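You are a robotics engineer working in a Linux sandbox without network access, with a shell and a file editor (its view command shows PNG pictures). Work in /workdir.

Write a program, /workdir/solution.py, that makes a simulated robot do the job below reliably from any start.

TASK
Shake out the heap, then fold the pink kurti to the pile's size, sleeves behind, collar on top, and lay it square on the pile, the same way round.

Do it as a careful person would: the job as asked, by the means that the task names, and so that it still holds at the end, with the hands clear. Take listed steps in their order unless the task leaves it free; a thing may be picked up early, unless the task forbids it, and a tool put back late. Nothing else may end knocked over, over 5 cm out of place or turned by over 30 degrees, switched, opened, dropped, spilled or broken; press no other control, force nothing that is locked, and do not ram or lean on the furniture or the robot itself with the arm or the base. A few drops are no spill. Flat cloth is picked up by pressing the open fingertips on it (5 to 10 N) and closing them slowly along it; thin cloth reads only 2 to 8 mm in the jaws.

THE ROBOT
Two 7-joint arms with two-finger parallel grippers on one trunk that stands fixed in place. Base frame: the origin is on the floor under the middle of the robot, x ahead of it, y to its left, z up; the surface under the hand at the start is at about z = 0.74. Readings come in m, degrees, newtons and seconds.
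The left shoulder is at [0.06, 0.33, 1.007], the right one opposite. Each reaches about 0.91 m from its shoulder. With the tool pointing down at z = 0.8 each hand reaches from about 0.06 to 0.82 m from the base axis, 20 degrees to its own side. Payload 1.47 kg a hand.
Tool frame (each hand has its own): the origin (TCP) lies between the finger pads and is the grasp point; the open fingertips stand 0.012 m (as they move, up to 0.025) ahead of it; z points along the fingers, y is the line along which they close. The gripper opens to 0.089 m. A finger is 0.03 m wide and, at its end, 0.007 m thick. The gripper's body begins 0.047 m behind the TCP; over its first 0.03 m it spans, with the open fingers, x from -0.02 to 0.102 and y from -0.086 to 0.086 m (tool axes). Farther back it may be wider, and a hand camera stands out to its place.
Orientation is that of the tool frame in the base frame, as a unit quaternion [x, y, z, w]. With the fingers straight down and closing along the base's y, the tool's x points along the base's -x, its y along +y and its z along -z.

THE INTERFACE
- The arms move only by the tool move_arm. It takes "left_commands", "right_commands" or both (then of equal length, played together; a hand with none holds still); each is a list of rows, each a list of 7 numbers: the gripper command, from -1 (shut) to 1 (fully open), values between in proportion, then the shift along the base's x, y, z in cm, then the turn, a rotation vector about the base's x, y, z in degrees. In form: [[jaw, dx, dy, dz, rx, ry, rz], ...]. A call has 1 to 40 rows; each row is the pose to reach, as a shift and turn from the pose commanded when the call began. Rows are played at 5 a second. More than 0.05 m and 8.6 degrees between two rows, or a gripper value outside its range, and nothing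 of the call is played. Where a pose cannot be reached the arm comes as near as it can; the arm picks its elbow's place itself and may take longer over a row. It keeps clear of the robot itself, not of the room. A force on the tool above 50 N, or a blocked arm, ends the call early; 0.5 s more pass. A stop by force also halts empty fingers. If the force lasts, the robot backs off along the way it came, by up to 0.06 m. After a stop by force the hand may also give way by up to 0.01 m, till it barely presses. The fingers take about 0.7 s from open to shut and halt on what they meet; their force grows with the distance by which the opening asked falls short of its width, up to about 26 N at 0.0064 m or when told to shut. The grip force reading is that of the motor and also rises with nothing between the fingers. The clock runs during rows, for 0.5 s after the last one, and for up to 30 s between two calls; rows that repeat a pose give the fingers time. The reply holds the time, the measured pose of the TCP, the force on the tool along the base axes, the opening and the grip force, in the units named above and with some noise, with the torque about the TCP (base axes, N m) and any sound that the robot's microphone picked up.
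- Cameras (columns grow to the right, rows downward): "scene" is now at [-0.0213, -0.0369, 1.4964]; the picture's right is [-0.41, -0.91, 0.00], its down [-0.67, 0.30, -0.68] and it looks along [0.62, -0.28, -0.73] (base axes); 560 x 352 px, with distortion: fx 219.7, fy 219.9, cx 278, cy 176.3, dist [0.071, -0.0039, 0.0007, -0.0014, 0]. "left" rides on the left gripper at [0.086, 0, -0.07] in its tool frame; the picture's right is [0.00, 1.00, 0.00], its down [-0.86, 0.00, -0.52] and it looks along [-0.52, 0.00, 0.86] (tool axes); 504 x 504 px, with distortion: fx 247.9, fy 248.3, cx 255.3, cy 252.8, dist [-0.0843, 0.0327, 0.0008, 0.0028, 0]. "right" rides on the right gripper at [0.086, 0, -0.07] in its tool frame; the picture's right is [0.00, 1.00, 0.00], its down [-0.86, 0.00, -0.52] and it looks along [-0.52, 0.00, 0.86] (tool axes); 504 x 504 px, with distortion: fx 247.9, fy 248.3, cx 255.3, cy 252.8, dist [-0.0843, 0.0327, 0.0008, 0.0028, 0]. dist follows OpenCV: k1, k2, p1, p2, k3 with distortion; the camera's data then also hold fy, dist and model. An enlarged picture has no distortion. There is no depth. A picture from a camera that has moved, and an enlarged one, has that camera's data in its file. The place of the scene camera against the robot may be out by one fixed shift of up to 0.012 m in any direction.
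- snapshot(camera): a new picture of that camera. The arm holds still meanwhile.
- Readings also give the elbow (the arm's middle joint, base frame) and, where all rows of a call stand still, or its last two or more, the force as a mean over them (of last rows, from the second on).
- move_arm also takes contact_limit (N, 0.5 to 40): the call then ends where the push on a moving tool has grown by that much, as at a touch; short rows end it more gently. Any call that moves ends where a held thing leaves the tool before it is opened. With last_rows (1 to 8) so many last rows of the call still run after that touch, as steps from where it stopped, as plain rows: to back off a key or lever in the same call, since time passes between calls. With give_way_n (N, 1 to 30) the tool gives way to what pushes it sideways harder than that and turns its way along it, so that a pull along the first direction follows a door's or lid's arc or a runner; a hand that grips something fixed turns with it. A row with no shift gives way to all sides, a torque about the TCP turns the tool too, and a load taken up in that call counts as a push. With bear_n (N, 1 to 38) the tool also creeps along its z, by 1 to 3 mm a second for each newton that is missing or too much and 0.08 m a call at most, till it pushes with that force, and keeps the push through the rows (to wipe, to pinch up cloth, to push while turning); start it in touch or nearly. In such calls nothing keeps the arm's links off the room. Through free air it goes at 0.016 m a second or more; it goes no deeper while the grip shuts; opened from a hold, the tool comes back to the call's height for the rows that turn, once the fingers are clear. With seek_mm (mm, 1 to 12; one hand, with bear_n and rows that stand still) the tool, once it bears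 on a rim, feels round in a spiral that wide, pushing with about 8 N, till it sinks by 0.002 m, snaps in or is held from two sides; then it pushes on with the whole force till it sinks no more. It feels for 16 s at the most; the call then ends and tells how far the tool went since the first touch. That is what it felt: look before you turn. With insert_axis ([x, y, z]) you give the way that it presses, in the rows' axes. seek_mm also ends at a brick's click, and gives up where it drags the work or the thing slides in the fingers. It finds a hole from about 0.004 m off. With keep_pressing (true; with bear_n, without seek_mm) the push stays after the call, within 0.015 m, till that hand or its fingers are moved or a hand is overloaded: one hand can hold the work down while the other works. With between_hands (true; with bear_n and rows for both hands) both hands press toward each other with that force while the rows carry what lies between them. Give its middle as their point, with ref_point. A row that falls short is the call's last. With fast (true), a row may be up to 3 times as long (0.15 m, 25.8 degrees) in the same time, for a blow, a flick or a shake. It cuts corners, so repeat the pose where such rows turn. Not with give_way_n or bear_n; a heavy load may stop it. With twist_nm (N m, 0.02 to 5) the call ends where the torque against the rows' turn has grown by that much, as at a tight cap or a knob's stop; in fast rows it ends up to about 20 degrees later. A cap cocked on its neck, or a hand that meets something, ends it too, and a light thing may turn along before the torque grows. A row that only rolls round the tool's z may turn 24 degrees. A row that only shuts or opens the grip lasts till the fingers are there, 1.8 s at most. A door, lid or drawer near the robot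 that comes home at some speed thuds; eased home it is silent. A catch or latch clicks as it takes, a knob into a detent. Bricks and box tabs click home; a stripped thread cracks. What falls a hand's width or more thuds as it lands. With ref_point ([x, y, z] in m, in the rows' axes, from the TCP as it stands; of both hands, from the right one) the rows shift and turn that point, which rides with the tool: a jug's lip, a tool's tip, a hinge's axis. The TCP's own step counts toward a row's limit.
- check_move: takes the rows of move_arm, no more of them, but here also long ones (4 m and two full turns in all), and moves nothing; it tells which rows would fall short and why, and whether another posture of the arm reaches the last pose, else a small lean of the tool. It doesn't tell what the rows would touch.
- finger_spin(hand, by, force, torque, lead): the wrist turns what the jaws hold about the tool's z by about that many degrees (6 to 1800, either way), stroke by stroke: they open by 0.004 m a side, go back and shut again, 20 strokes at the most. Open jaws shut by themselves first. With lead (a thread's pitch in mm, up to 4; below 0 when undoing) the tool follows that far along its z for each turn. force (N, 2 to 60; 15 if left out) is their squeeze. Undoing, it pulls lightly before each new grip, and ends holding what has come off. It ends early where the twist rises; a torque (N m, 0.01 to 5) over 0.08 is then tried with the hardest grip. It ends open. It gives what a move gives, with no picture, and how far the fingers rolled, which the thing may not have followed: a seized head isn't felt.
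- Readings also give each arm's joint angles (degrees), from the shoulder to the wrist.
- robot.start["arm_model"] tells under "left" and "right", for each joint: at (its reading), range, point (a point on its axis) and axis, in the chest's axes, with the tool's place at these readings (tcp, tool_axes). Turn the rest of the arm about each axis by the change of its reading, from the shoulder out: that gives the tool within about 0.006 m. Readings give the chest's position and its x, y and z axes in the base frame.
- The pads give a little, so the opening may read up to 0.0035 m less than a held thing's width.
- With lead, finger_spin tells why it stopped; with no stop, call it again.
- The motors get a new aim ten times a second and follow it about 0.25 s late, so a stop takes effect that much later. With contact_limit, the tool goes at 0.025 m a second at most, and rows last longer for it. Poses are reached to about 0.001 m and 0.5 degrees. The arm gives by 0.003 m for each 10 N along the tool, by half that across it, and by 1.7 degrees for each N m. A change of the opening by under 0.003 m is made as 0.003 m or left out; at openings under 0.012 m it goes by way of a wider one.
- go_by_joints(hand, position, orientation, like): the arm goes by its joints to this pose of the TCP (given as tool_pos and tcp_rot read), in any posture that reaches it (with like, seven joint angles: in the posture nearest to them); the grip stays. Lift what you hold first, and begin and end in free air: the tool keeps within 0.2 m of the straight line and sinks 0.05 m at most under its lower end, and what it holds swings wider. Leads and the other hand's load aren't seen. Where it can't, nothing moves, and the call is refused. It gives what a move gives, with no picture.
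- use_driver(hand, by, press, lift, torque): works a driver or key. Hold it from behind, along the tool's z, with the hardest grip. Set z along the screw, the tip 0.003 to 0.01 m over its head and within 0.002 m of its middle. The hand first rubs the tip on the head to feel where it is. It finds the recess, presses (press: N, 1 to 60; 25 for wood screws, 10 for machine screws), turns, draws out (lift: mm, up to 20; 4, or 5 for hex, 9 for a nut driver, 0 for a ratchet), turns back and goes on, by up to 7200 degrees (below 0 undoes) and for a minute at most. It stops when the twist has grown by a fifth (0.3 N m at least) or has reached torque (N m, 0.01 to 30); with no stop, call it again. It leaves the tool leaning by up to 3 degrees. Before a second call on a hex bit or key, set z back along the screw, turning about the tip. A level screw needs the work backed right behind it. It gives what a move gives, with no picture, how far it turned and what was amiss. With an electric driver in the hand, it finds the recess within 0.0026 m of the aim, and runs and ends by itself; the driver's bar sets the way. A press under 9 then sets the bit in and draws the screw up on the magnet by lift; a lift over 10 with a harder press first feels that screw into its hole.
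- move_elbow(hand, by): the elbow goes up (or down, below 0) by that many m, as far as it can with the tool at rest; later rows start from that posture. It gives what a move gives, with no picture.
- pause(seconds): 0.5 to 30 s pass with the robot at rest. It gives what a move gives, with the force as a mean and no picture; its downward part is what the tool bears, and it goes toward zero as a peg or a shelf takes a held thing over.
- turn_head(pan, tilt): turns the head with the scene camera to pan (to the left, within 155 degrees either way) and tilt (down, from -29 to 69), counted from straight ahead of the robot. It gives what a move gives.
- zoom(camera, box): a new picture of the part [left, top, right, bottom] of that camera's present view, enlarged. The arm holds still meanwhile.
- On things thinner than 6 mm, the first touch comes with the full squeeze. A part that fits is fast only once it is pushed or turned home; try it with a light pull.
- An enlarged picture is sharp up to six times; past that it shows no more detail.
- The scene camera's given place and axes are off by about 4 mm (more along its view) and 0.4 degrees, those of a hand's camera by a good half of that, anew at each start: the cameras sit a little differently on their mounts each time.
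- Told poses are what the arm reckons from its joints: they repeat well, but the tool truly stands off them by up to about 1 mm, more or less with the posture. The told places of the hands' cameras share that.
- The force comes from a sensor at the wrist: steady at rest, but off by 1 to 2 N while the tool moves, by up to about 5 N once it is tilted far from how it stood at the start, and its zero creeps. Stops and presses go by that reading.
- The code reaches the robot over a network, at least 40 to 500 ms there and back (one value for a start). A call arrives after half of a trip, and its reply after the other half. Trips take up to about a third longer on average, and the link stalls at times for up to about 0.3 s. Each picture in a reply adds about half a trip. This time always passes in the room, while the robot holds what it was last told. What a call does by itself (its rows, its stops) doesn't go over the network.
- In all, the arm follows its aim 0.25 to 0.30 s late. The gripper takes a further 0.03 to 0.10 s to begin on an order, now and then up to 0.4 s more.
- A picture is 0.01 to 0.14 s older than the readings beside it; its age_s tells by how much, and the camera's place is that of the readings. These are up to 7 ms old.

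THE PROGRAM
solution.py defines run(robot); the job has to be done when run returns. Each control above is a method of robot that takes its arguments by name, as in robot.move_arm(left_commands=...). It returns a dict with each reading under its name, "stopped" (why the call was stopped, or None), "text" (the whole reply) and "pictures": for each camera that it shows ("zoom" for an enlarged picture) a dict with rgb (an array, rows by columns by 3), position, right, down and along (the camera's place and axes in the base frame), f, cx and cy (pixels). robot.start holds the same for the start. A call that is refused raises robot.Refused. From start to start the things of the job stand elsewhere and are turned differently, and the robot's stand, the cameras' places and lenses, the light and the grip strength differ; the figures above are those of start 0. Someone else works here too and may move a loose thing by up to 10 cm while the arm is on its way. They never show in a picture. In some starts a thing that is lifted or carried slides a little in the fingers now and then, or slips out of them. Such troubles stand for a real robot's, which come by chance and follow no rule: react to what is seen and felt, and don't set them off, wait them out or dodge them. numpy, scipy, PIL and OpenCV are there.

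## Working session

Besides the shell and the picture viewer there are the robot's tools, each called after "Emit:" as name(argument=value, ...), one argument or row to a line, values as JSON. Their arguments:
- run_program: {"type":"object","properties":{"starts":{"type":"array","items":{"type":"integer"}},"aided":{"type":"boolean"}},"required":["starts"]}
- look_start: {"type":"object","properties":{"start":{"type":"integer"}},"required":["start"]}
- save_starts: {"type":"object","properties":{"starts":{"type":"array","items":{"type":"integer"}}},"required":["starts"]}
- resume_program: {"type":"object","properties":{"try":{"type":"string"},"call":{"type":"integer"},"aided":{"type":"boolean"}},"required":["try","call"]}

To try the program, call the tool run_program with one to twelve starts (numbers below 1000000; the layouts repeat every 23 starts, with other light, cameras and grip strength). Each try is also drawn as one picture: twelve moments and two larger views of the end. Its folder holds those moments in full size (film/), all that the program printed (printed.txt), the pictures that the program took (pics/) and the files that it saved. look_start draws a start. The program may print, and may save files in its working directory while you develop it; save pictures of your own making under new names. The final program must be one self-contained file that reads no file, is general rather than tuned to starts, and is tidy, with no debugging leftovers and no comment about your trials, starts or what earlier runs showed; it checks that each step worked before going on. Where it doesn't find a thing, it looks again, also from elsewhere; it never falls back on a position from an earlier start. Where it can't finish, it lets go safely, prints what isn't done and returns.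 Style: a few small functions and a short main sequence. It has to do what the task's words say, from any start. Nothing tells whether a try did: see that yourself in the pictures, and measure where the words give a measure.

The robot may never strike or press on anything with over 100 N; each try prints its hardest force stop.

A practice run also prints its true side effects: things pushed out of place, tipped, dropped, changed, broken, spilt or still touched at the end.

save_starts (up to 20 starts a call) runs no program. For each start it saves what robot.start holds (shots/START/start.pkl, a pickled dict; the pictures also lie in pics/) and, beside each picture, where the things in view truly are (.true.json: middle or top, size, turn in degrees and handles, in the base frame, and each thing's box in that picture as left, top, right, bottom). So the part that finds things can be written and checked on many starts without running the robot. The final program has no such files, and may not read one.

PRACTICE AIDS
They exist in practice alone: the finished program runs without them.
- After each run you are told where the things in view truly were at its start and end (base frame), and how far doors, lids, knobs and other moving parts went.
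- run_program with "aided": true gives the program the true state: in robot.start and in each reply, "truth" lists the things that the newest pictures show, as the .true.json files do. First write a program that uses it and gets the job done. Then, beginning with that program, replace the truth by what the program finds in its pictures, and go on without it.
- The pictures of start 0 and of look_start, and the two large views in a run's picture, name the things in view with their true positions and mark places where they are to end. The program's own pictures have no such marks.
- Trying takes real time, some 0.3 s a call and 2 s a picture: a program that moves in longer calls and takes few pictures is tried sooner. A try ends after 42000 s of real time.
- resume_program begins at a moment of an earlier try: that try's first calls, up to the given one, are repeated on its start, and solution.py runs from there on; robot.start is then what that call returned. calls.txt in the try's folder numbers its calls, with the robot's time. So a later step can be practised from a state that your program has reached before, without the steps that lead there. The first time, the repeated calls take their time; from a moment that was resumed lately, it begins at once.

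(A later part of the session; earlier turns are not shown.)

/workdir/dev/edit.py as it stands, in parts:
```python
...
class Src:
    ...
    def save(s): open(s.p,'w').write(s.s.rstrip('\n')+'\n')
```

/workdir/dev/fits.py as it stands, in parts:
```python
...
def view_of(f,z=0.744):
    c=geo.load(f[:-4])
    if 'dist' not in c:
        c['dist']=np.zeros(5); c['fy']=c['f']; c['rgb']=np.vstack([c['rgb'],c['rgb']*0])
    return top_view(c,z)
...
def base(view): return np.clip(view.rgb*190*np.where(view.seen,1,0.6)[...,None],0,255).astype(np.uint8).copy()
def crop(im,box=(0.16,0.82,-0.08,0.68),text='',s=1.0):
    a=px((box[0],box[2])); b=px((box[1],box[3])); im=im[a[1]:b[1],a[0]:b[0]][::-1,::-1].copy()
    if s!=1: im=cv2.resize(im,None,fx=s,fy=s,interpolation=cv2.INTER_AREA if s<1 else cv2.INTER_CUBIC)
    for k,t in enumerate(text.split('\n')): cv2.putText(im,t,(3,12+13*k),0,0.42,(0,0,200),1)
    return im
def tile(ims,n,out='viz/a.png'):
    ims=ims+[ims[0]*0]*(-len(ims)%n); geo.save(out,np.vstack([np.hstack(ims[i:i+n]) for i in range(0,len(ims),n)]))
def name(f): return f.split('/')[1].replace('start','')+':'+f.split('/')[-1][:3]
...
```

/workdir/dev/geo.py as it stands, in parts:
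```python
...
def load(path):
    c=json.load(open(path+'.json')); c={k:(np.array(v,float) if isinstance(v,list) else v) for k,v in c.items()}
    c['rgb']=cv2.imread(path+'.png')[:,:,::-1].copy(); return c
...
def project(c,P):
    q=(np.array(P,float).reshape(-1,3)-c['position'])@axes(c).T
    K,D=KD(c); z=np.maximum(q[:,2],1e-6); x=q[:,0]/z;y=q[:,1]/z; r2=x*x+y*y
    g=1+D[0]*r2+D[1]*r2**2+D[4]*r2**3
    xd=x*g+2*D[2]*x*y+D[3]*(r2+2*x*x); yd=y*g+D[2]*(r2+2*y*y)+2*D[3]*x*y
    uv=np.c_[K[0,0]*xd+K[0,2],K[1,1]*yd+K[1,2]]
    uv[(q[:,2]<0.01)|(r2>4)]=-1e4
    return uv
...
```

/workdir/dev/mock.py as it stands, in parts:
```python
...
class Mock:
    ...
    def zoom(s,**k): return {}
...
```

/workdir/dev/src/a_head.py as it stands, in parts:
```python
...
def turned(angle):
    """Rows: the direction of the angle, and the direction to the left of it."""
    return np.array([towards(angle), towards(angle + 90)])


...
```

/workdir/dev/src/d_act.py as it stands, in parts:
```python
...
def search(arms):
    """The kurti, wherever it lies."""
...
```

```bash
cd /workdir; cat > dev/b2.py <<'E'
import sys,glob,re
only=[int(a) for a in sys.argv[2:]]
for d in sorted(glob.glob(f'runs/{sys.argv[1]}_*'),key=lambda d:int(re.search(r'start(\d+)',d).group(1))):
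    if only and int(re.search(r'start(\d+)',d).group(1)) not in only: continue
    out=[]; t=0
    for l in open(d+'/log.txt').read().split('\n'):
        m=re.match(r'\[.*?\] t=([\d.]+)',l)
        if m: t=float(m[1])
        if l.startswith('X '): out.append(re.sub(r"[{}' ]",'',l[2:]).split(',pats')[0]+' '+''.join(re.findall(r"stroke': [\d.]+",l)))
        if l.startswith('FIT'): out.append('['+re.sub(r'\b0\.','.',l[4:]).replace('True','U').replace('False','d').replace('collar ','c').replace(' hem .',' h.')+']')
        if l.startswith(('MISHAP','CRASH')): out.append('<%d '%t+l[7:55]+'>\n    ')
        if l.startswith('NOTE top'): continue
        if l.startswith('NOTE |'): out.append('\n       '+l[7:]); continue
        if l.startswith('NOTE z'): out.append(l[6:]); continue
        if l.startswith('NOTE'): out.append(re.sub(r' +',' ',re.sub(r'\b0\.','.',l[5:])).replace('. ',' ').replace('.]',']').replace('[ ','[').replace('shape ','').replace('fill ','f').replace('bulge ','b').replace('aside ','a').replace('bare .0000 ','').replace('stack ',''))
    print('S'+d.split('start')[1],' '.join(out))
E
python3 dev/b2.py 020
```

```text
S0 hem:(0.03,0.05,6),bite:(0.01,0.04),end:0.008,high:0.04,brush:0 stroke': 0.028 [corners c.37 -160 U h.96 -9 U] s-1 .196 h-1 .153 s1 .184 h1 .151 [3 -1] f.93 b13 [-5 -2] f.92 b5 
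       laid [3 -9 -3 -6] a.002 top .824 .797 [-5 -9] f.91 b5 
       stroke [23 -48 14 -9] a.000 bare .0015 top .827 .795 [-25 6] f.82 b20 FAIL 16 16 18 16 18 13 
       pat [23 -45 15 -8] a-.004 bare .0012 top .818 .792 [-23 6] f.83 b18 FAIL <290 again>
     [corners c1.09 -145 U h.49 -85 U] [cuffs c.28 76 d h.93 -9 U] s-1 .194 h-1 .142 s1 .177 h1 .147 [1 -3] f.92 b9 [-3 -1] f.90 b8 
       laid [2 -9  -2] a.008 top .826 .797 [-7 -1] f.91 b7 17 17 19 18 19 18 
       pat [5 -7 1 -2] a.007 top .811 .793 [-2 -1] f.90 b7 DONE
S4 hem:(0.026,0.05,8),bite:(0.014,0.05),end:0.008,high:0.04,brush:0 stroke': 0.028 [corners c.34 -160 U h.96 -9 U] s-1 .204 h-1 .147 s1 .189 h1 .149 [1 1] f.89 b10 [-2 2] f.85 b11 
       laid [4 -4  -] a.008 top .835 .797 [ -] f.86 b12 
       stroke [25 -54 1 -] a-.003 bare .0032 top .837 .794 [-29 1] f.81 b15 FAIL 18 19 19 20 17 18 
       pat [22 -54 1 -] a.002 bare .0025 top .822 .791 [-32 1] f.82 b13 FAIL <286 again>
     [corners c.35 -134 U h.47 175 d] [apex c.38 168 d h.63 174 d] [corners c.49 122 d h.56 170 d] [cuffs c.48 -144 U h.83 4 U] <550 the kurti does not lie flat>
    
S5 hem:(0.03,0.05,6),bite:(0.01,0.04),end:0.008,high:0.04,brush:0.03 stroke': 0.036 [corners c.44 -157 U h.96 -6 U] s-1 .202 h-1 .151 s1 .189 h1 .145 [-2 2] f.90 b13 [-3 -2] f.91 b8 
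       laid [9 -3 -4 9] a-.009 top .818 .796 [7 5] f.86 b15 FAIL 
       stroke [24 -53 - 8] a-.022 bare .0033 top .848 .795 [-30 7] f.84 b12 FAIL 25 24 26 23 23 22 
       pat [21 -52 7 7] a-.034 bare .0032 top .821 .791 [-31 14] f.81 b9 FAIL <299 again>
     [corners c.60 4 U h.60 177 d] [corners c.68 -141 d h.56 173 d] [corners c.94 -143 U h.55 176 d] [cuffs c.32 -93 d h.96 -6 d] s-1 .189 h-1 .138 s1 .195 h1 .149 [-6 -1] f.92 b10 [ 13] f.86 b20 
       laid [14 2 -6 10] a.004 top .818 .795 [16 4] f.88 b8 24 26 27 26 27 26 
       pat [13 -1 -5 11] a-.001 top .814 .792 [11 6] f.89 b11 DONE
S8 hem:(0.026,0.05,8),bite:(0.01,0.04),end:0.008,high:0.04,brush:0.045 stroke': 0.036 [corners c.37 -158 U h.94 -7 U] s-1 .198 h-1 .154 s1 .188 h1 .153 [1 -2] f.92 b12 [6 -7] f.92 b6 
       laid [ 10 19 23] a-.012 top .819 .791 [10 42] f.86 b10 FAIL 
       stroke [23 -21 17 37] a-.009 top .826 .792 [2 54] f.74 b30 FAIL 21 23 21 23 21 20 
       pat [22 -17 17 38] a-.011 top .814 .79 [5 55] f.73 b30 FAIL <297 again>
     [corners c1.08 -146 U h.46 -83 U] [cuffs c.32 81 d h.93 -5 U] s-1 .181 h-1 .158 s1 .180 h1 .146 [ -3] f.93 b10 [-4 2] f.90 b11 
       laid [- 2 5 3] a-.003 top .817 .796 [2 8] f.89 b11 20 20 22 21 23 22 
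       pat [1 4 5 4] a-.005 top .813 .793 [5 9] f.89 b10 DONE
S10 hem:(0.03,0.05,6),bite:(0.01,0.04),end:0.008,high:0.04,brush:0.045 stroke': 0.028 [corners c.41 -161 U h.95 -10 U] s-1 .202 h-1 .147 s1 .182 h1 .146 [1 5] f.91 b12 [-5 5] f.89 b8 
       laid [1 -3 8 2] a-.005 top .819 .797 [-2 9] f.88 b8 
       stroke [22 -54 15 4] a-.020 bare .0030 top .841 .795 [-32 19] f.81 b11 FAIL 17 16 17 17 17 12 
       pat [21 -54 23 3] a-.012 bare .0025 top .817 .791 [-33 26] f.81 b17 FAIL <282 again>
     [corners c.09 -6 d h.39 176 d] [apex c.67 -141 U h.62 173 U] [cuffs c.31 -176 d h.92 -3 U] s-1 .188 h-1 .148 s1 .193 h1 .146 [1 10] f.89 b10 [-7 12] f.85 b14 
       laid [-4 1 3 12] a-.005 top .822 .796 [-3 15] f.87 b11 18 19 19 21 22 22 
       pat [-2 2 7 11] a-.004 top .818 .793 [ 18] f.86 b13 DONE
S13 hem:(0.03,0.05,6),bite:(0.014,0.05),end:0.008,high:0.04,brush:0.03 stroke': 0.028 [corners c.31 -163 U h.96 -11 U] s-1 .197 h-1 .123 s1 .192 h1 .146 [-3 6] f.90 b11 [-5 19] f.86 b13 
       laid [-1 2 17 13] a.008 top .825 .793 [1 29] f.83 b14 FAIL 
       stroke [25 -49 16 12] a.004 bare .0016 top .819 .791 [-24 28] f.81 b13 FAIL 18 20 20 20 15 16 
       pat [22 -49 18 12] a.004 bare .0016 top .811 .788 [-26 30] f.81 b12 FAIL <311 again>
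     [corners c.68 -140 d h.57 177 d] [corners c1.00 -141 U h.52 175 U] [cuffs c.43 -155 U h.93 -8 U] s-1 .216 h-1 .129 s1 .189 h1 .144 [- 8] f.92 b11 [-2 9] f.91 b8 
       laid [1 5 16 2] a.007 top .824 .799 [7 18] f.83 b15 FAIL 20 21 21 23 24 22 
       pat [4 1 17 -3] a.007 top .82 .795 [5 14] f.85 b14 FAIL DONE
S14 hem:(0.03,0.05,6),bite:(0.014,0.05),end:0.008,high:0.04,brush:0.045 stroke': 0.036 [corners c.32 -158 U h.95 -8 U] s-1 .195 h-1 .148 s1 .193 h1 .143 [- -1] f.91 b13 [-1 8] f.89 b7 
       laid [-3 5 -3 4] a-.006 top .821 .794 [2 1] f.91 b8 
       stroke [17 -13 14 5] a-.023 top .822 .794 [4 18] f.77 b13 FAIL 18 19 19 19 20 18 
       pat [15 -11 12 5] a-.021 top .813 .792 [4 17] f.83 b10 FAIL <290 again>
     [corners c.85 -151 U h.53 175 d] [cuffs c.35 -91 d h.96 -3 d] s-1 .195 h-1 .148 s1 .187 h1 .147 [-5 -2] f.91 b10 [-2 -1] f.90 b9 
       laid [-8 8 -5 -2] a-.005 top .816 .795 [- -7] f.91 b7 20 22 22 23 24 24 
       pat [-4 8 -4 -1] a-.007 top .812 .793 [4 -5] f.90 b6 DONE
S15 hem:(0.026,0.05,8),bite:(0.01,0.04),end:0.008,high:0.04,brush:0.03 stroke': 0.028 [corners c.41 -161 U h.94 -10 U] s-1 .201 h-1 .119 s1 .180 h1 .138 [-8 -2] f.91 b9 [7 24] f.85 b19 <200 the fold is not square or not of the pile's size>
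     [mishap c.13 70 d h.18 -99 d] [corners c.76 140 d h.50 177 d] [corners c.46 152 U h.93 0 U] s-1 .194 h-1 .148 s1 .185 h1 .146 [-1 2] f.89 b11 [-5 8] f.85 b17 
       laid [8 -3 11 20] a.004 top .82 .796 [5 31] f.74 b26 FAIL 
       stroke [118 -143 14 18] a.006 bare .0016 top .816 .794 [-26 32] f.72 b24 FAIL 25 26 21 21 -5 -5 
       pat [119 -133 14 18] a.006 bare .0004 top .813 .793 [-15 31] f.72 b23 FAIL
S18 hem:(0.026,0.05,8),bite:(0.014,0.05),end:0.008,high:0.04,brush:0.03 stroke': 0.036 [corners c.34 141 U h.95 -10 U] s-1 .186 h-1 .154 s1 .195 h1 .159 [1 1] f.91 b12 [1 6] f.90 b8 
       laid [14 -14 -5 -2] a-.000 top .82 .796 [- -7] f.90 b5 
       stroke [28 -54 -5 -2] a.007 bare .0025 top .833 .794 [-27 -6] f.88 b12 FAIL 18 18 19 19 17 15 
       pat [23 -53 -4 -2] a.005 bare .0024 top .821 .791 [-31 -6] f.89 b9 FAIL <327 again>
     <360 stopped in row 4 (left hand): the held thing lef>
     [corners c.74 -140 U h.58 177 d] [cuffs c.36 -91 d h.94 -2 d] s-1 .188 h-1 .153 s1 .190 h1 .116 h1 .103 [-4 13] f.85 b11 [- 12] f.85 b9 
       laid [10 -20 6 5] a-.001 top .821 .797 [-10 11] f.88 b7 FAIL 16 19 17 20 18 18 
       pat [11 -17 6 1] a-.003 top .812 .793 [-6 7] f.89 b9 DONE
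S19 hem:(0.03,0.05,6),bite:(0.014,0.05),end:0.008,high:0.04,brush:0 stroke': 0.036 [corners c.36 -161 U h.94 -10 U] s-1 .202 h-1 .126 s1 .201 h1 .147 [-4 ] f.92 b10 [-4 9] f.90 b7 
       laid [1 -3 10 -3] a.020 top .828 .797 [-1 8] f.89 b11 FAIL 
       stroke [18 -29 10 -1] a.017 top .817 .795 [-10 9] f.89 b10 FAIL 20 21 22 22 20 21 
       pat [16 -25 10 1] a.017 top .811 .792 [-8 11] f.89 b8 FAIL <301 again>
     [corners c.34 -139 U h.46 33 d] [apex c.05 3 d h.59 176 d] [corners c.32 8 d h.64 -23 d] [apex c.34 21 d h.64 173 d] <636 the kurti does not lie flat>
    
S20 hem:(0.026,0.05,8),bite:(0.01,0.04),end:0.008,high:0.04,brush:0 stroke': 0.036 [corners c.40 -161 U h.96 -10 U] s-1 .188 h-1 .156 s1 .179 h1 .135 h1 .099 [-4 -2] f.89 b10 [] f.86 b13 
       laid [-5 5 8 -1] a.012 top .819 .795 [- 7] f.89 b10 
       stroke [35 -41 9 -8] a.009 bare .0011 top .834 .795 [-6 1] f.85 b11 FAIL 24 22 24 24 19 23 
       pat [29 -42 8 -6] a.017 bare .0006 top .817 .792 [-12 2] f.83 b11 FAIL <308 again>
     [corners c.19 152 d h.50 173 d] [apex c.54 -23 U h.52 171 U] [cuffs c.37 -124 U h.50 167 d] [corners c.18 4 d h.51 174 d] <553 the cloth is not in the fingers>
     <617 the kurti does not lie flat>
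    
S22 hem:(0.026,0.05,8),bite:(0.014,0.05),end:0.008,high:0.04,brush:0.045 stroke': 0.028 [corners c.35 141 U h.95 -10 U] s-1 .201 h-1 .151 s1 .183 h1 .144 [2 ] f.91 b10 [-8 -] f.91 b7 
       laid [14 -12 -9 -2] a-.002 top .822 .798 [3 -11] f.89 b5 
       stroke [23 -58 11 -2] a-.018 bare .0033 top .833 .793 [-35 9] f.80 b24 FAIL 17 16 18 18 15 13 
       pat [20 -57 11 -3] a-.018 bare .0033 top .817 .79 [-37 7] f.82 b17 FAIL <312 again>
     [corners c.18 -139 d h.40 164 d] [apex c.91 -141 U h.64 174 U] [cuffs c.27 -86 d h.91 -1 U] s-1 .204 h-1 .134 s1 .183 h1 .163 [-2 -3] f.91 b12 [-10 24] f.81 b23 <618 the fold is not square or not of the pile's size>
    
```

```bash
cd /workdir; cat > dev/ends2.py <<'E'
import sys,glob,re; sys.path.insert(0,'/workdir/dev')
from fits import *
# every attempt that reached the pile: flat, strip, packet, hanging, laid
ims=[]; only=[int(a) for a in sys.argv[2:]]
num=lambda f:int(f.split('/')[-1].split('_')[0])
for d in sorted(glob.glob(f'runs/{sys.argv[1]}_*'),key=lambda d:int(re.search(r'start(\d+)',d).group(1))):
    if only and int(re.search(r'start(\d+)',d).group(1)) not in only: continue
    sc=sorted(glob.glob(d+'/pics/*scene.png'),key=num)[1:]; fs=sorted(glob.glob(d+'/pics/*left.png'),key=num)
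    for s in sc:
        k=num(s); before=[f for f in fs if num(f)<k]; after=[f for f in fs if num(f)>k]
        a=crop(base(view_of(before[-4])),(0.22,0.74,0.19,0.48),text=name(before[-4]),s=1.1); b=crop(base(view_of(before[-3])),(0.24,0.54,0.19,0.48),s=1.1)
        w=a.shape[1]
        c=cv2.resize(cv2.imread(s)[100:230,245:375,::-1],(w,w)); e=cv2.resize(cv2.imread(after[0])[75:275,155:355,::-1],(w,w),interpolation=cv2.INTER_AREA) if after else c*0
        ims.append(np.vstack([a,b,c,e]))
tile(ims,min(len(ims),10))
E
python3 dev/ends2.py 020 5 8 13 15 19 10
```

```text
(no output)
```

View /workdir/viz/a.png

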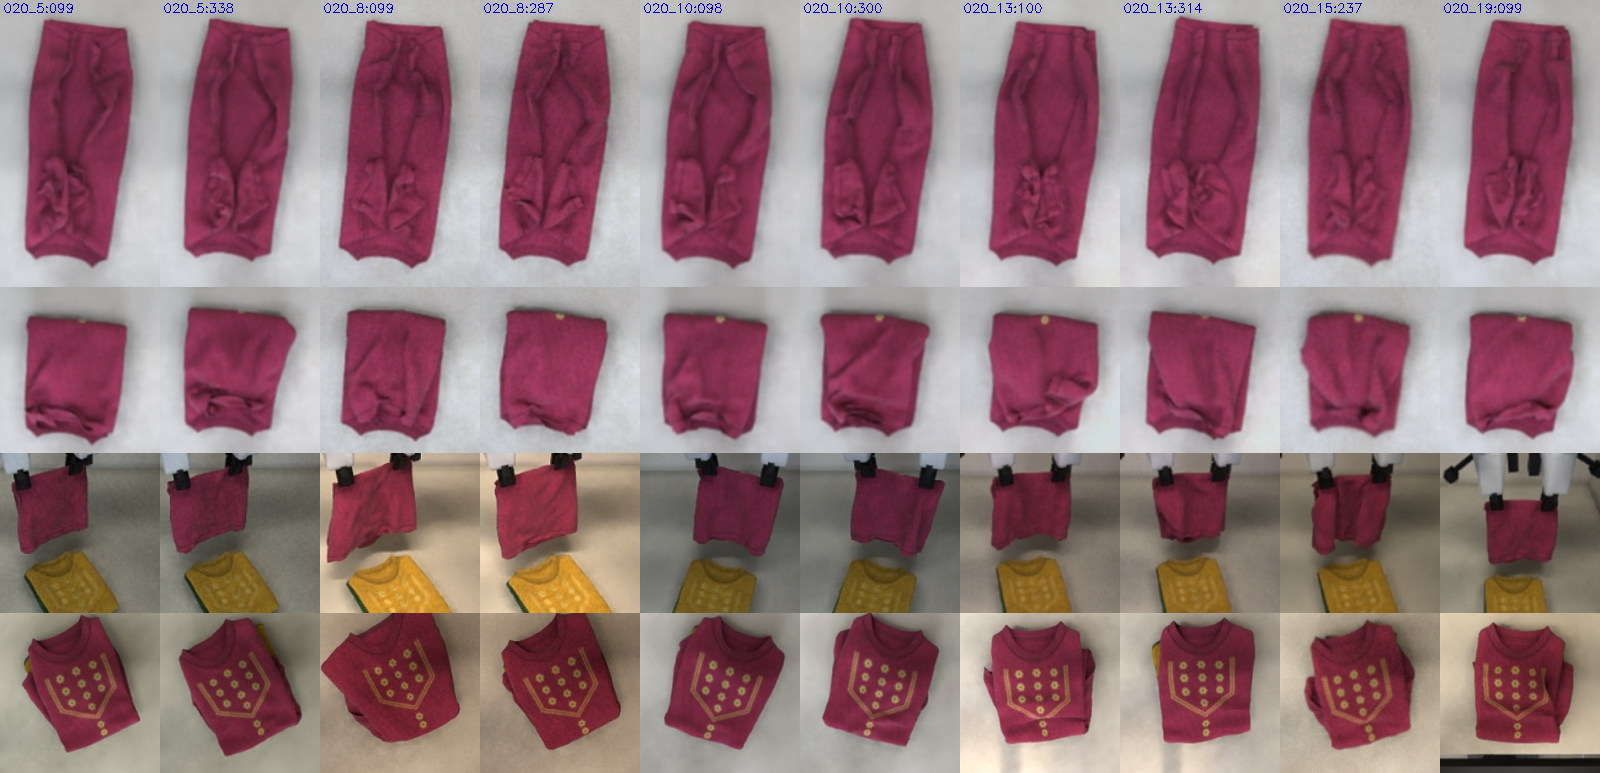

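```bash
cd /workdir; cat > dev/steps.py <<'E'
import sys,glob,re; sys.path.insert(0,'/workdir/dev')
from fits import *
# steps.py RUN start:picnum ... : the n pictures up to that one
num=lambda f:int(f.split('/')[-1].split('_')[0]); ims=[]; n=int(sys.argv[2])
for a in sys.argv[3:]:
    s,k=map(int,a.split(':')); fs=[f for f in sorted(glob.glob(f'runs/{sys.argv[1]}_start{s}/pics/*left.png'),key=num) if num(f)<=k][-n:]
    ims+=[crop(base(view_of(f)),(0.24,0.73,0.09,0.57),text=name(f),s=1.05) for f in fs]
tile(ims,n)
E
python3 dev/steps.py 020 7 13:100 19:099 15:237 5:099
```

```text
(no output)
```

View /workdir/viz/a.png

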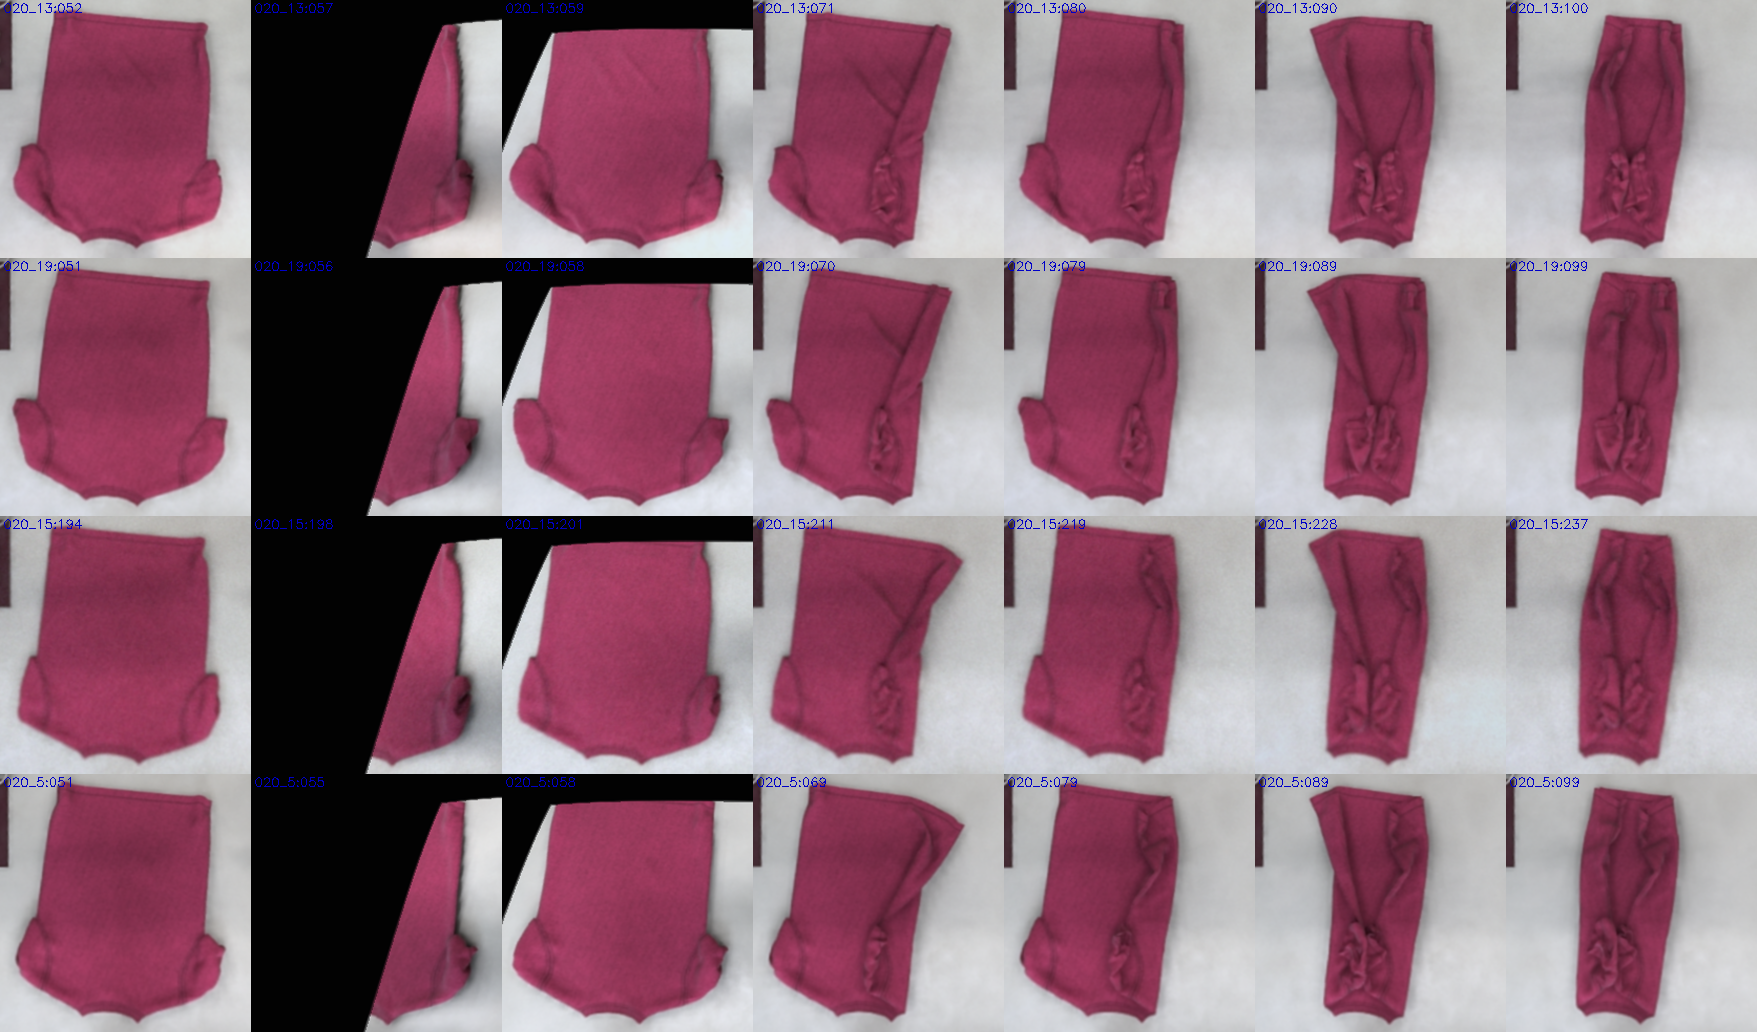

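```bash
cd /workdir; sed -i 's/if num(f)<=k\]\[-n:\]/if num(f)<=k and np.array(json.load(open(f[:-4]+".json"))["position"])[1]>0.2][-n:]/' dev/steps.py; python3 dev/steps.py 019 6 1:108 6:124 12:108 3:110
```

```text
(no output)
```

View /workdir/viz/a.png

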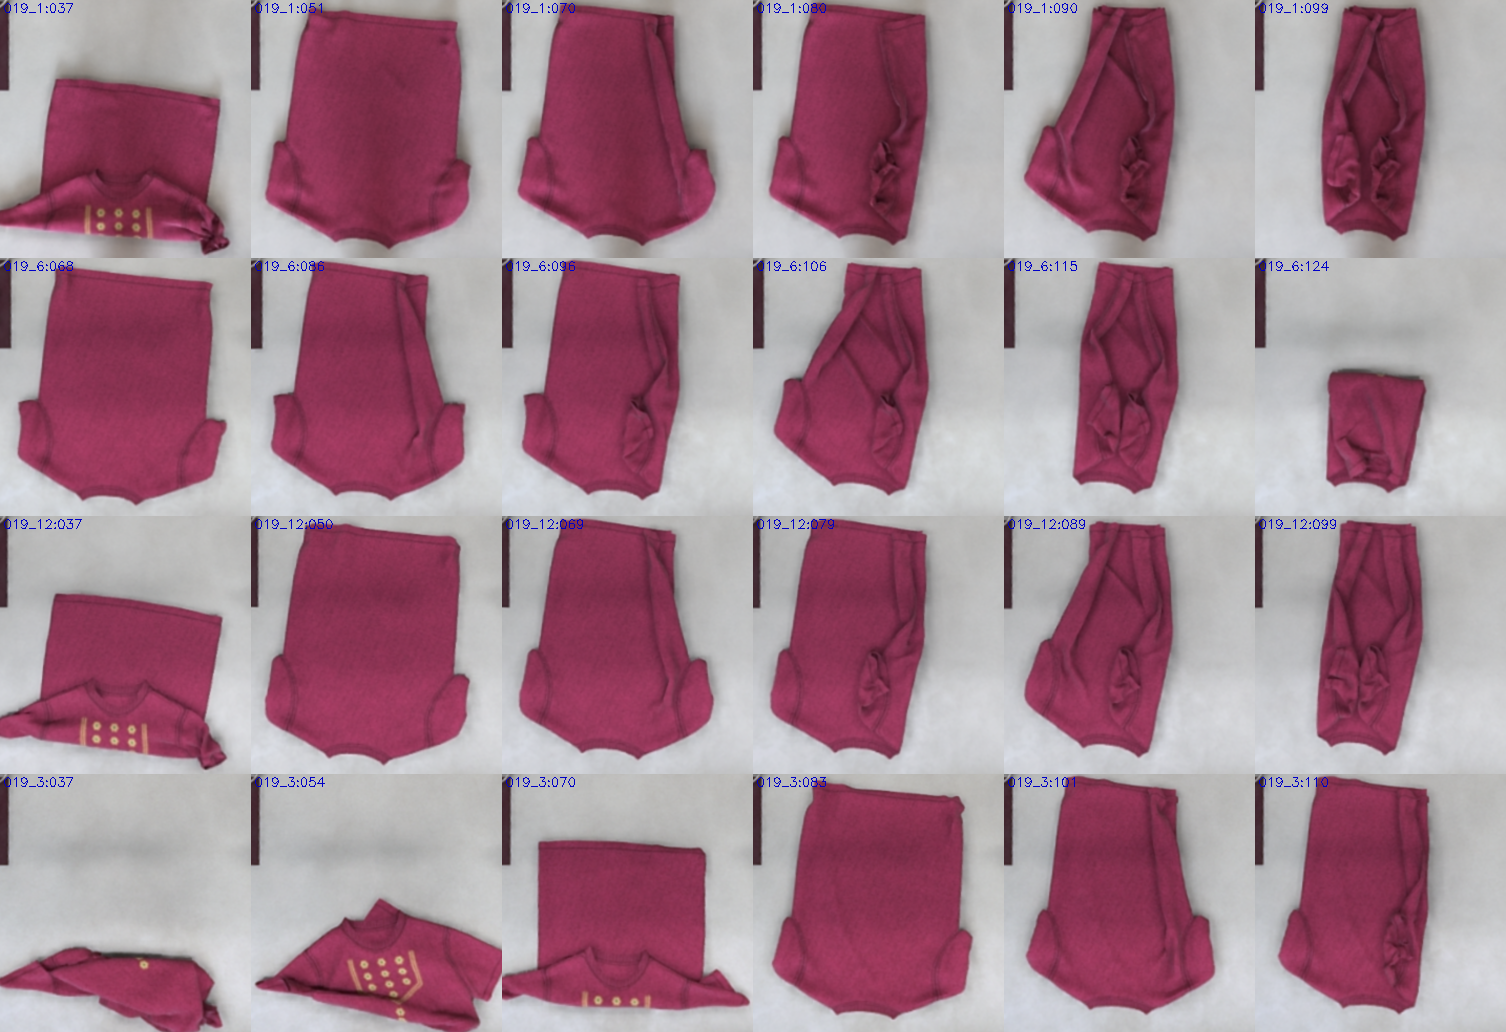

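```bash
cd /workdir; for s in 8 0 5 10 18 22 14; do echo "== $s"; grep -A3 -E "^\[(stack|pinch<stack)\]" runs/020_start$s/log.txt | grep -E "^    [lr] " | sed -E 's/.* w ([0-9.e-]+) ([0-9.]+) q.*/\1/' | tr '\n' ' ' | cut -c1-330; echo; done; grep -h "PACK" runs/020_start{8,18,22}/log.txt | cut -c1-150
```

```text
== 8
0.0497 0.05 0.0403 0.0399 0.0403 0.0399 0.0032 0.0059 0.0028 0.0038 0.0024 0.0038 0.0395 0.0399 0.0497 0.0497 0.0403 0.0403 0.0403 0.0403 0.008 0.0066 0.0063 0.0059 0.0063 0.0059 0.0395 0.0399 

== 0
0.0499 0.0504 0.0401 0.0401 0.0401 0.0401 0.0077 0.0079 0.0072 0.0079 0.0072 0.0079 0.0401 0.0401 0.0497 0.0497 0.0401 0.0391 0.0403 0.0396 0.0084 0.0079 0.0072 0.0079 0.0072 0.0079 0.0403 0.0401 

== 5
0.0496 0.0496 0.0405 0.0405 0.0405 0.0405 0.0084 0.0084 0.008 0.008 0.008 0.008 0.04 0.04 0.0496 0.0496 0.04 0.0396 0.04 0.0396 0.0076 0.0088 0.0071 0.008 0.0071 0.0084 0.04 0.0405 

== 10
0.0496 0.0496 0.0395 0.0403 0.0395 0.0403 0.0076 0.0067 0.0067 0.0059 0.0067 0.0059 0.0395 0.04 0.0496 0.0504 0.0403 0.0403 0.0403 0.0403 0.0073 0.0081 0.0064 0.0067 0.0064 0.0067 0.0403 0.0395 

== 18
0.0496 0.0503 0.0496 0.0503 0.0496 0.0503 0.0088 0.0083 0.008 0.008 0.008 0.008 0.0491 0.05 0.0503 0.0496 0.0503 0.0496 0.0503 0.0496 0.008 0.0083 0.0077 0.008 0.0077 0.008 0.0496 0.05 

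== 22
0.0496 0.0496 0.0496 0.0496 0.0496 0.0496 0.0083 0.0088 0.0077 0.008 0.0077 0.008 0.05 0.0503 

== 14
0.0499 0.0499 0.0499 0.0499 0.0499 0.0499 0.0089 0.0079 0.0079 0.0077 0.0079 0.0077 0.0504 0.0504 0.0499 0.0499 0.0499 0.0499 0.0499 0.0499 0.0084 0.0084 0.0072 0.0077 0.0072 0.0077 0.0497 0.0504 

PACK [-0.003  0.226] [[-83, 87], [-83, 90], [-84, 95]]
PACK [0.006 0.225] [[-75, 89], [-82, 95], [-89, 96]]
PACK [-0.007  0.214] [[-78, 90], [-84, 97], [-87, 98]]
PACK [-0.     0.221] [[-70, 103], [-84, 102], [-90, 94]]
PACK [-0.001  0.214] [[-76, 86], [-80, 89], [-85, 95]]
PACK [0.001 0.214] [[-75, 86], [-104, 89], [-85, 96]]
```

```bash
cd /workdir; for s in 8 21 2 7; do grep -h PINCH runs/019_start$s/log.txt | tail -1 | cut -c1-120; done; python3 - <<'E'
import cv2,glob,numpy as np
num=lambda f:int(f.split('/')[-1].split('_')[0])
rows=[]
for k in (-2,-1):
    ims=[]
    for s in (0,8,14,18):
        f=sorted(glob.glob(f'runs/020_start{s}/pics/*zoom.png'),key=num)[k]
        im=cv2.imread(f); im=cv2.resize(im,(440,int(440*im.shape[0]/im.shape[1])))[:280][::-1,::-1]; ims.append(cv2.copyMakeBorder(im,0,280-im.shape[0],0,0,0))
    rows.append(np.hstack(ims))
cv2.imwrite('viz/a.png',np.vstack(rows))
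E
```

```text
PINCH {'left': (0.04, 0.7494, 0.0032, 26.0, 6.7), 'right': (0.04, 0.7527, 0.0073, 12.3, 6.7)}
PINCH {'left': (0.04, 0.7508, 0.0068, 16.4, 7.0), 'right': (0.04, 0.7514, 0.0084, 8.5, 7.2)}
PINCH {'left': (0.04, 0.7525, 0.0078, 27.3, 7.3), 'right': (0.04, 0.7511, 0.0048, 28.1, 6.8)}
PINCH {'left': (0.04, 0.7492, 0.0084, 26.5, 8.3), 'right': (0.04, 0.7519, 0.0084, 23.3, 6.9)}
```

View /workdir/viz/a.png

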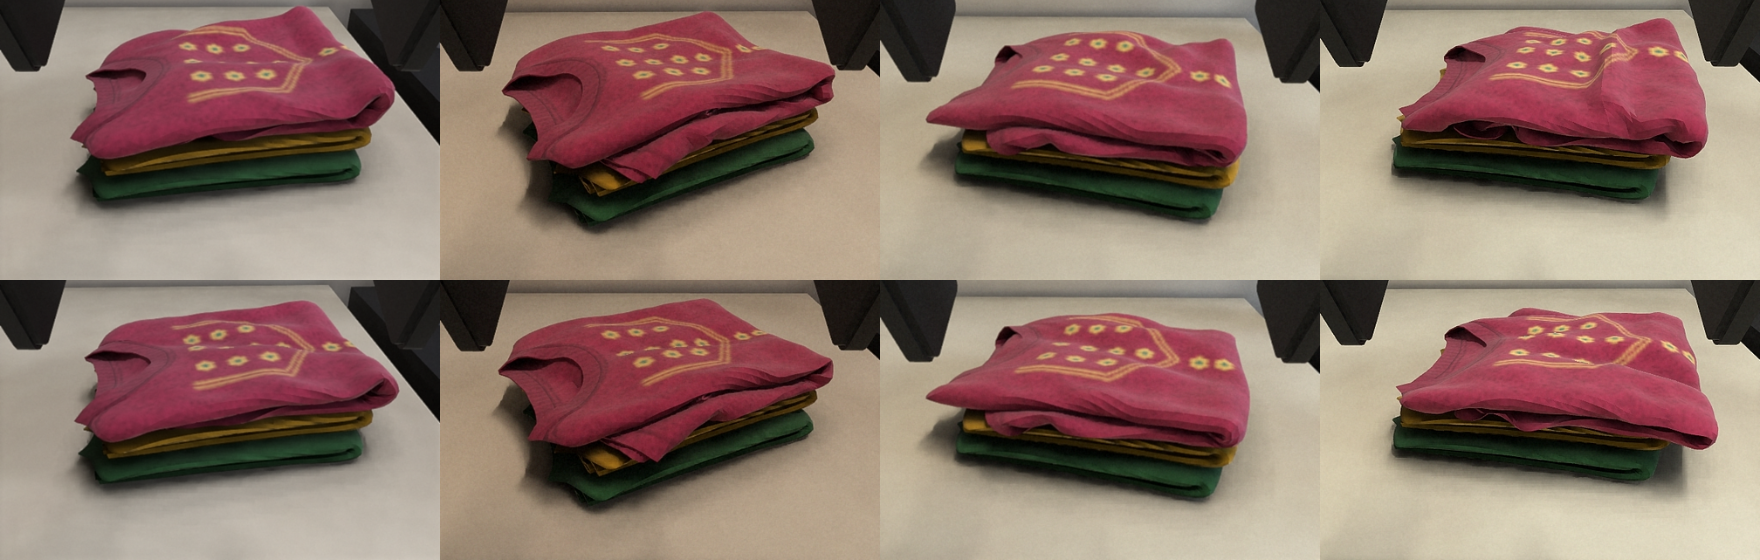

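```bash
cd /workdir; cat > dev/over.py <<'E'
import sys,glob,re; sys.path.insert(0,'/workdir/dev')
from fits import *
num=lambda f:int(f.split('/')[-1].split('_')[0]); rows=[[],[]]
for s in map(int,sys.argv[2:]):
    d=f'runs/{sys.argv[1]}_start{s}'; L=open(d+'/log.txt').read(); c,a=eval(re.findall(r'PILE.*true (.*)',L)[-1])
    z=sorted(glob.glob(d+'/pics/*zoom.png'),key=num)[-1]; top=[f for f in sorted(glob.glob(d+'/pics/*left.png'),key=num) if num(f)<num(z)][-2]
    for row,f in zip(rows,(z,top)):
        cam=geo.load(f[:-4]); im=np.ascontiguousarray(cam['rgb']); k=1
        if 'dist' not in cam: cam['dist']=np.zeros(5); cam['fy']=cam['f']
        else: k=3; im=cv2.resize(im,None,fx=3,fy=3,interpolation=cv2.INTER_CUBIC)
        for g,col in ((0,(0,255,255)),(0.015,(0,0,255))):
            b=np.array([(-1,-1),(1,-1),(1,1),(-1,1)])*(0.1145+g,0.0945+g)@turned(a)+c[:2]; b=np.vstack([np.linspace(p,q,10) for p,q in zip(b,np.roll(b,-1,0))])
            uv=(geo.project(cam,np.c_[b,np.full(len(b),0.787)])+0.5)*k-0.5; cv2.polylines(im,[uv.round().astype(np.int32)],True,col,1)
        if k==3: m=uv.mean(0).astype(int); im=im[max(m[1]-300,0):m[1]+300,m[0]-300:m[0]+300]; im=cv2.resize(im,(440,440),interpolation=cv2.INTER_AREA)
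        else: im=cv2.resize(im,(440,288),interpolation=cv2.INTER_AREA)[::-1,::-1]
        row.append(im)
geo.save('viz/a.png',np.vstack([np.hstack(r) for r in rows]))
E
python3 dev/over.py 020 18 0 14 5
```

```text
(no output)
```

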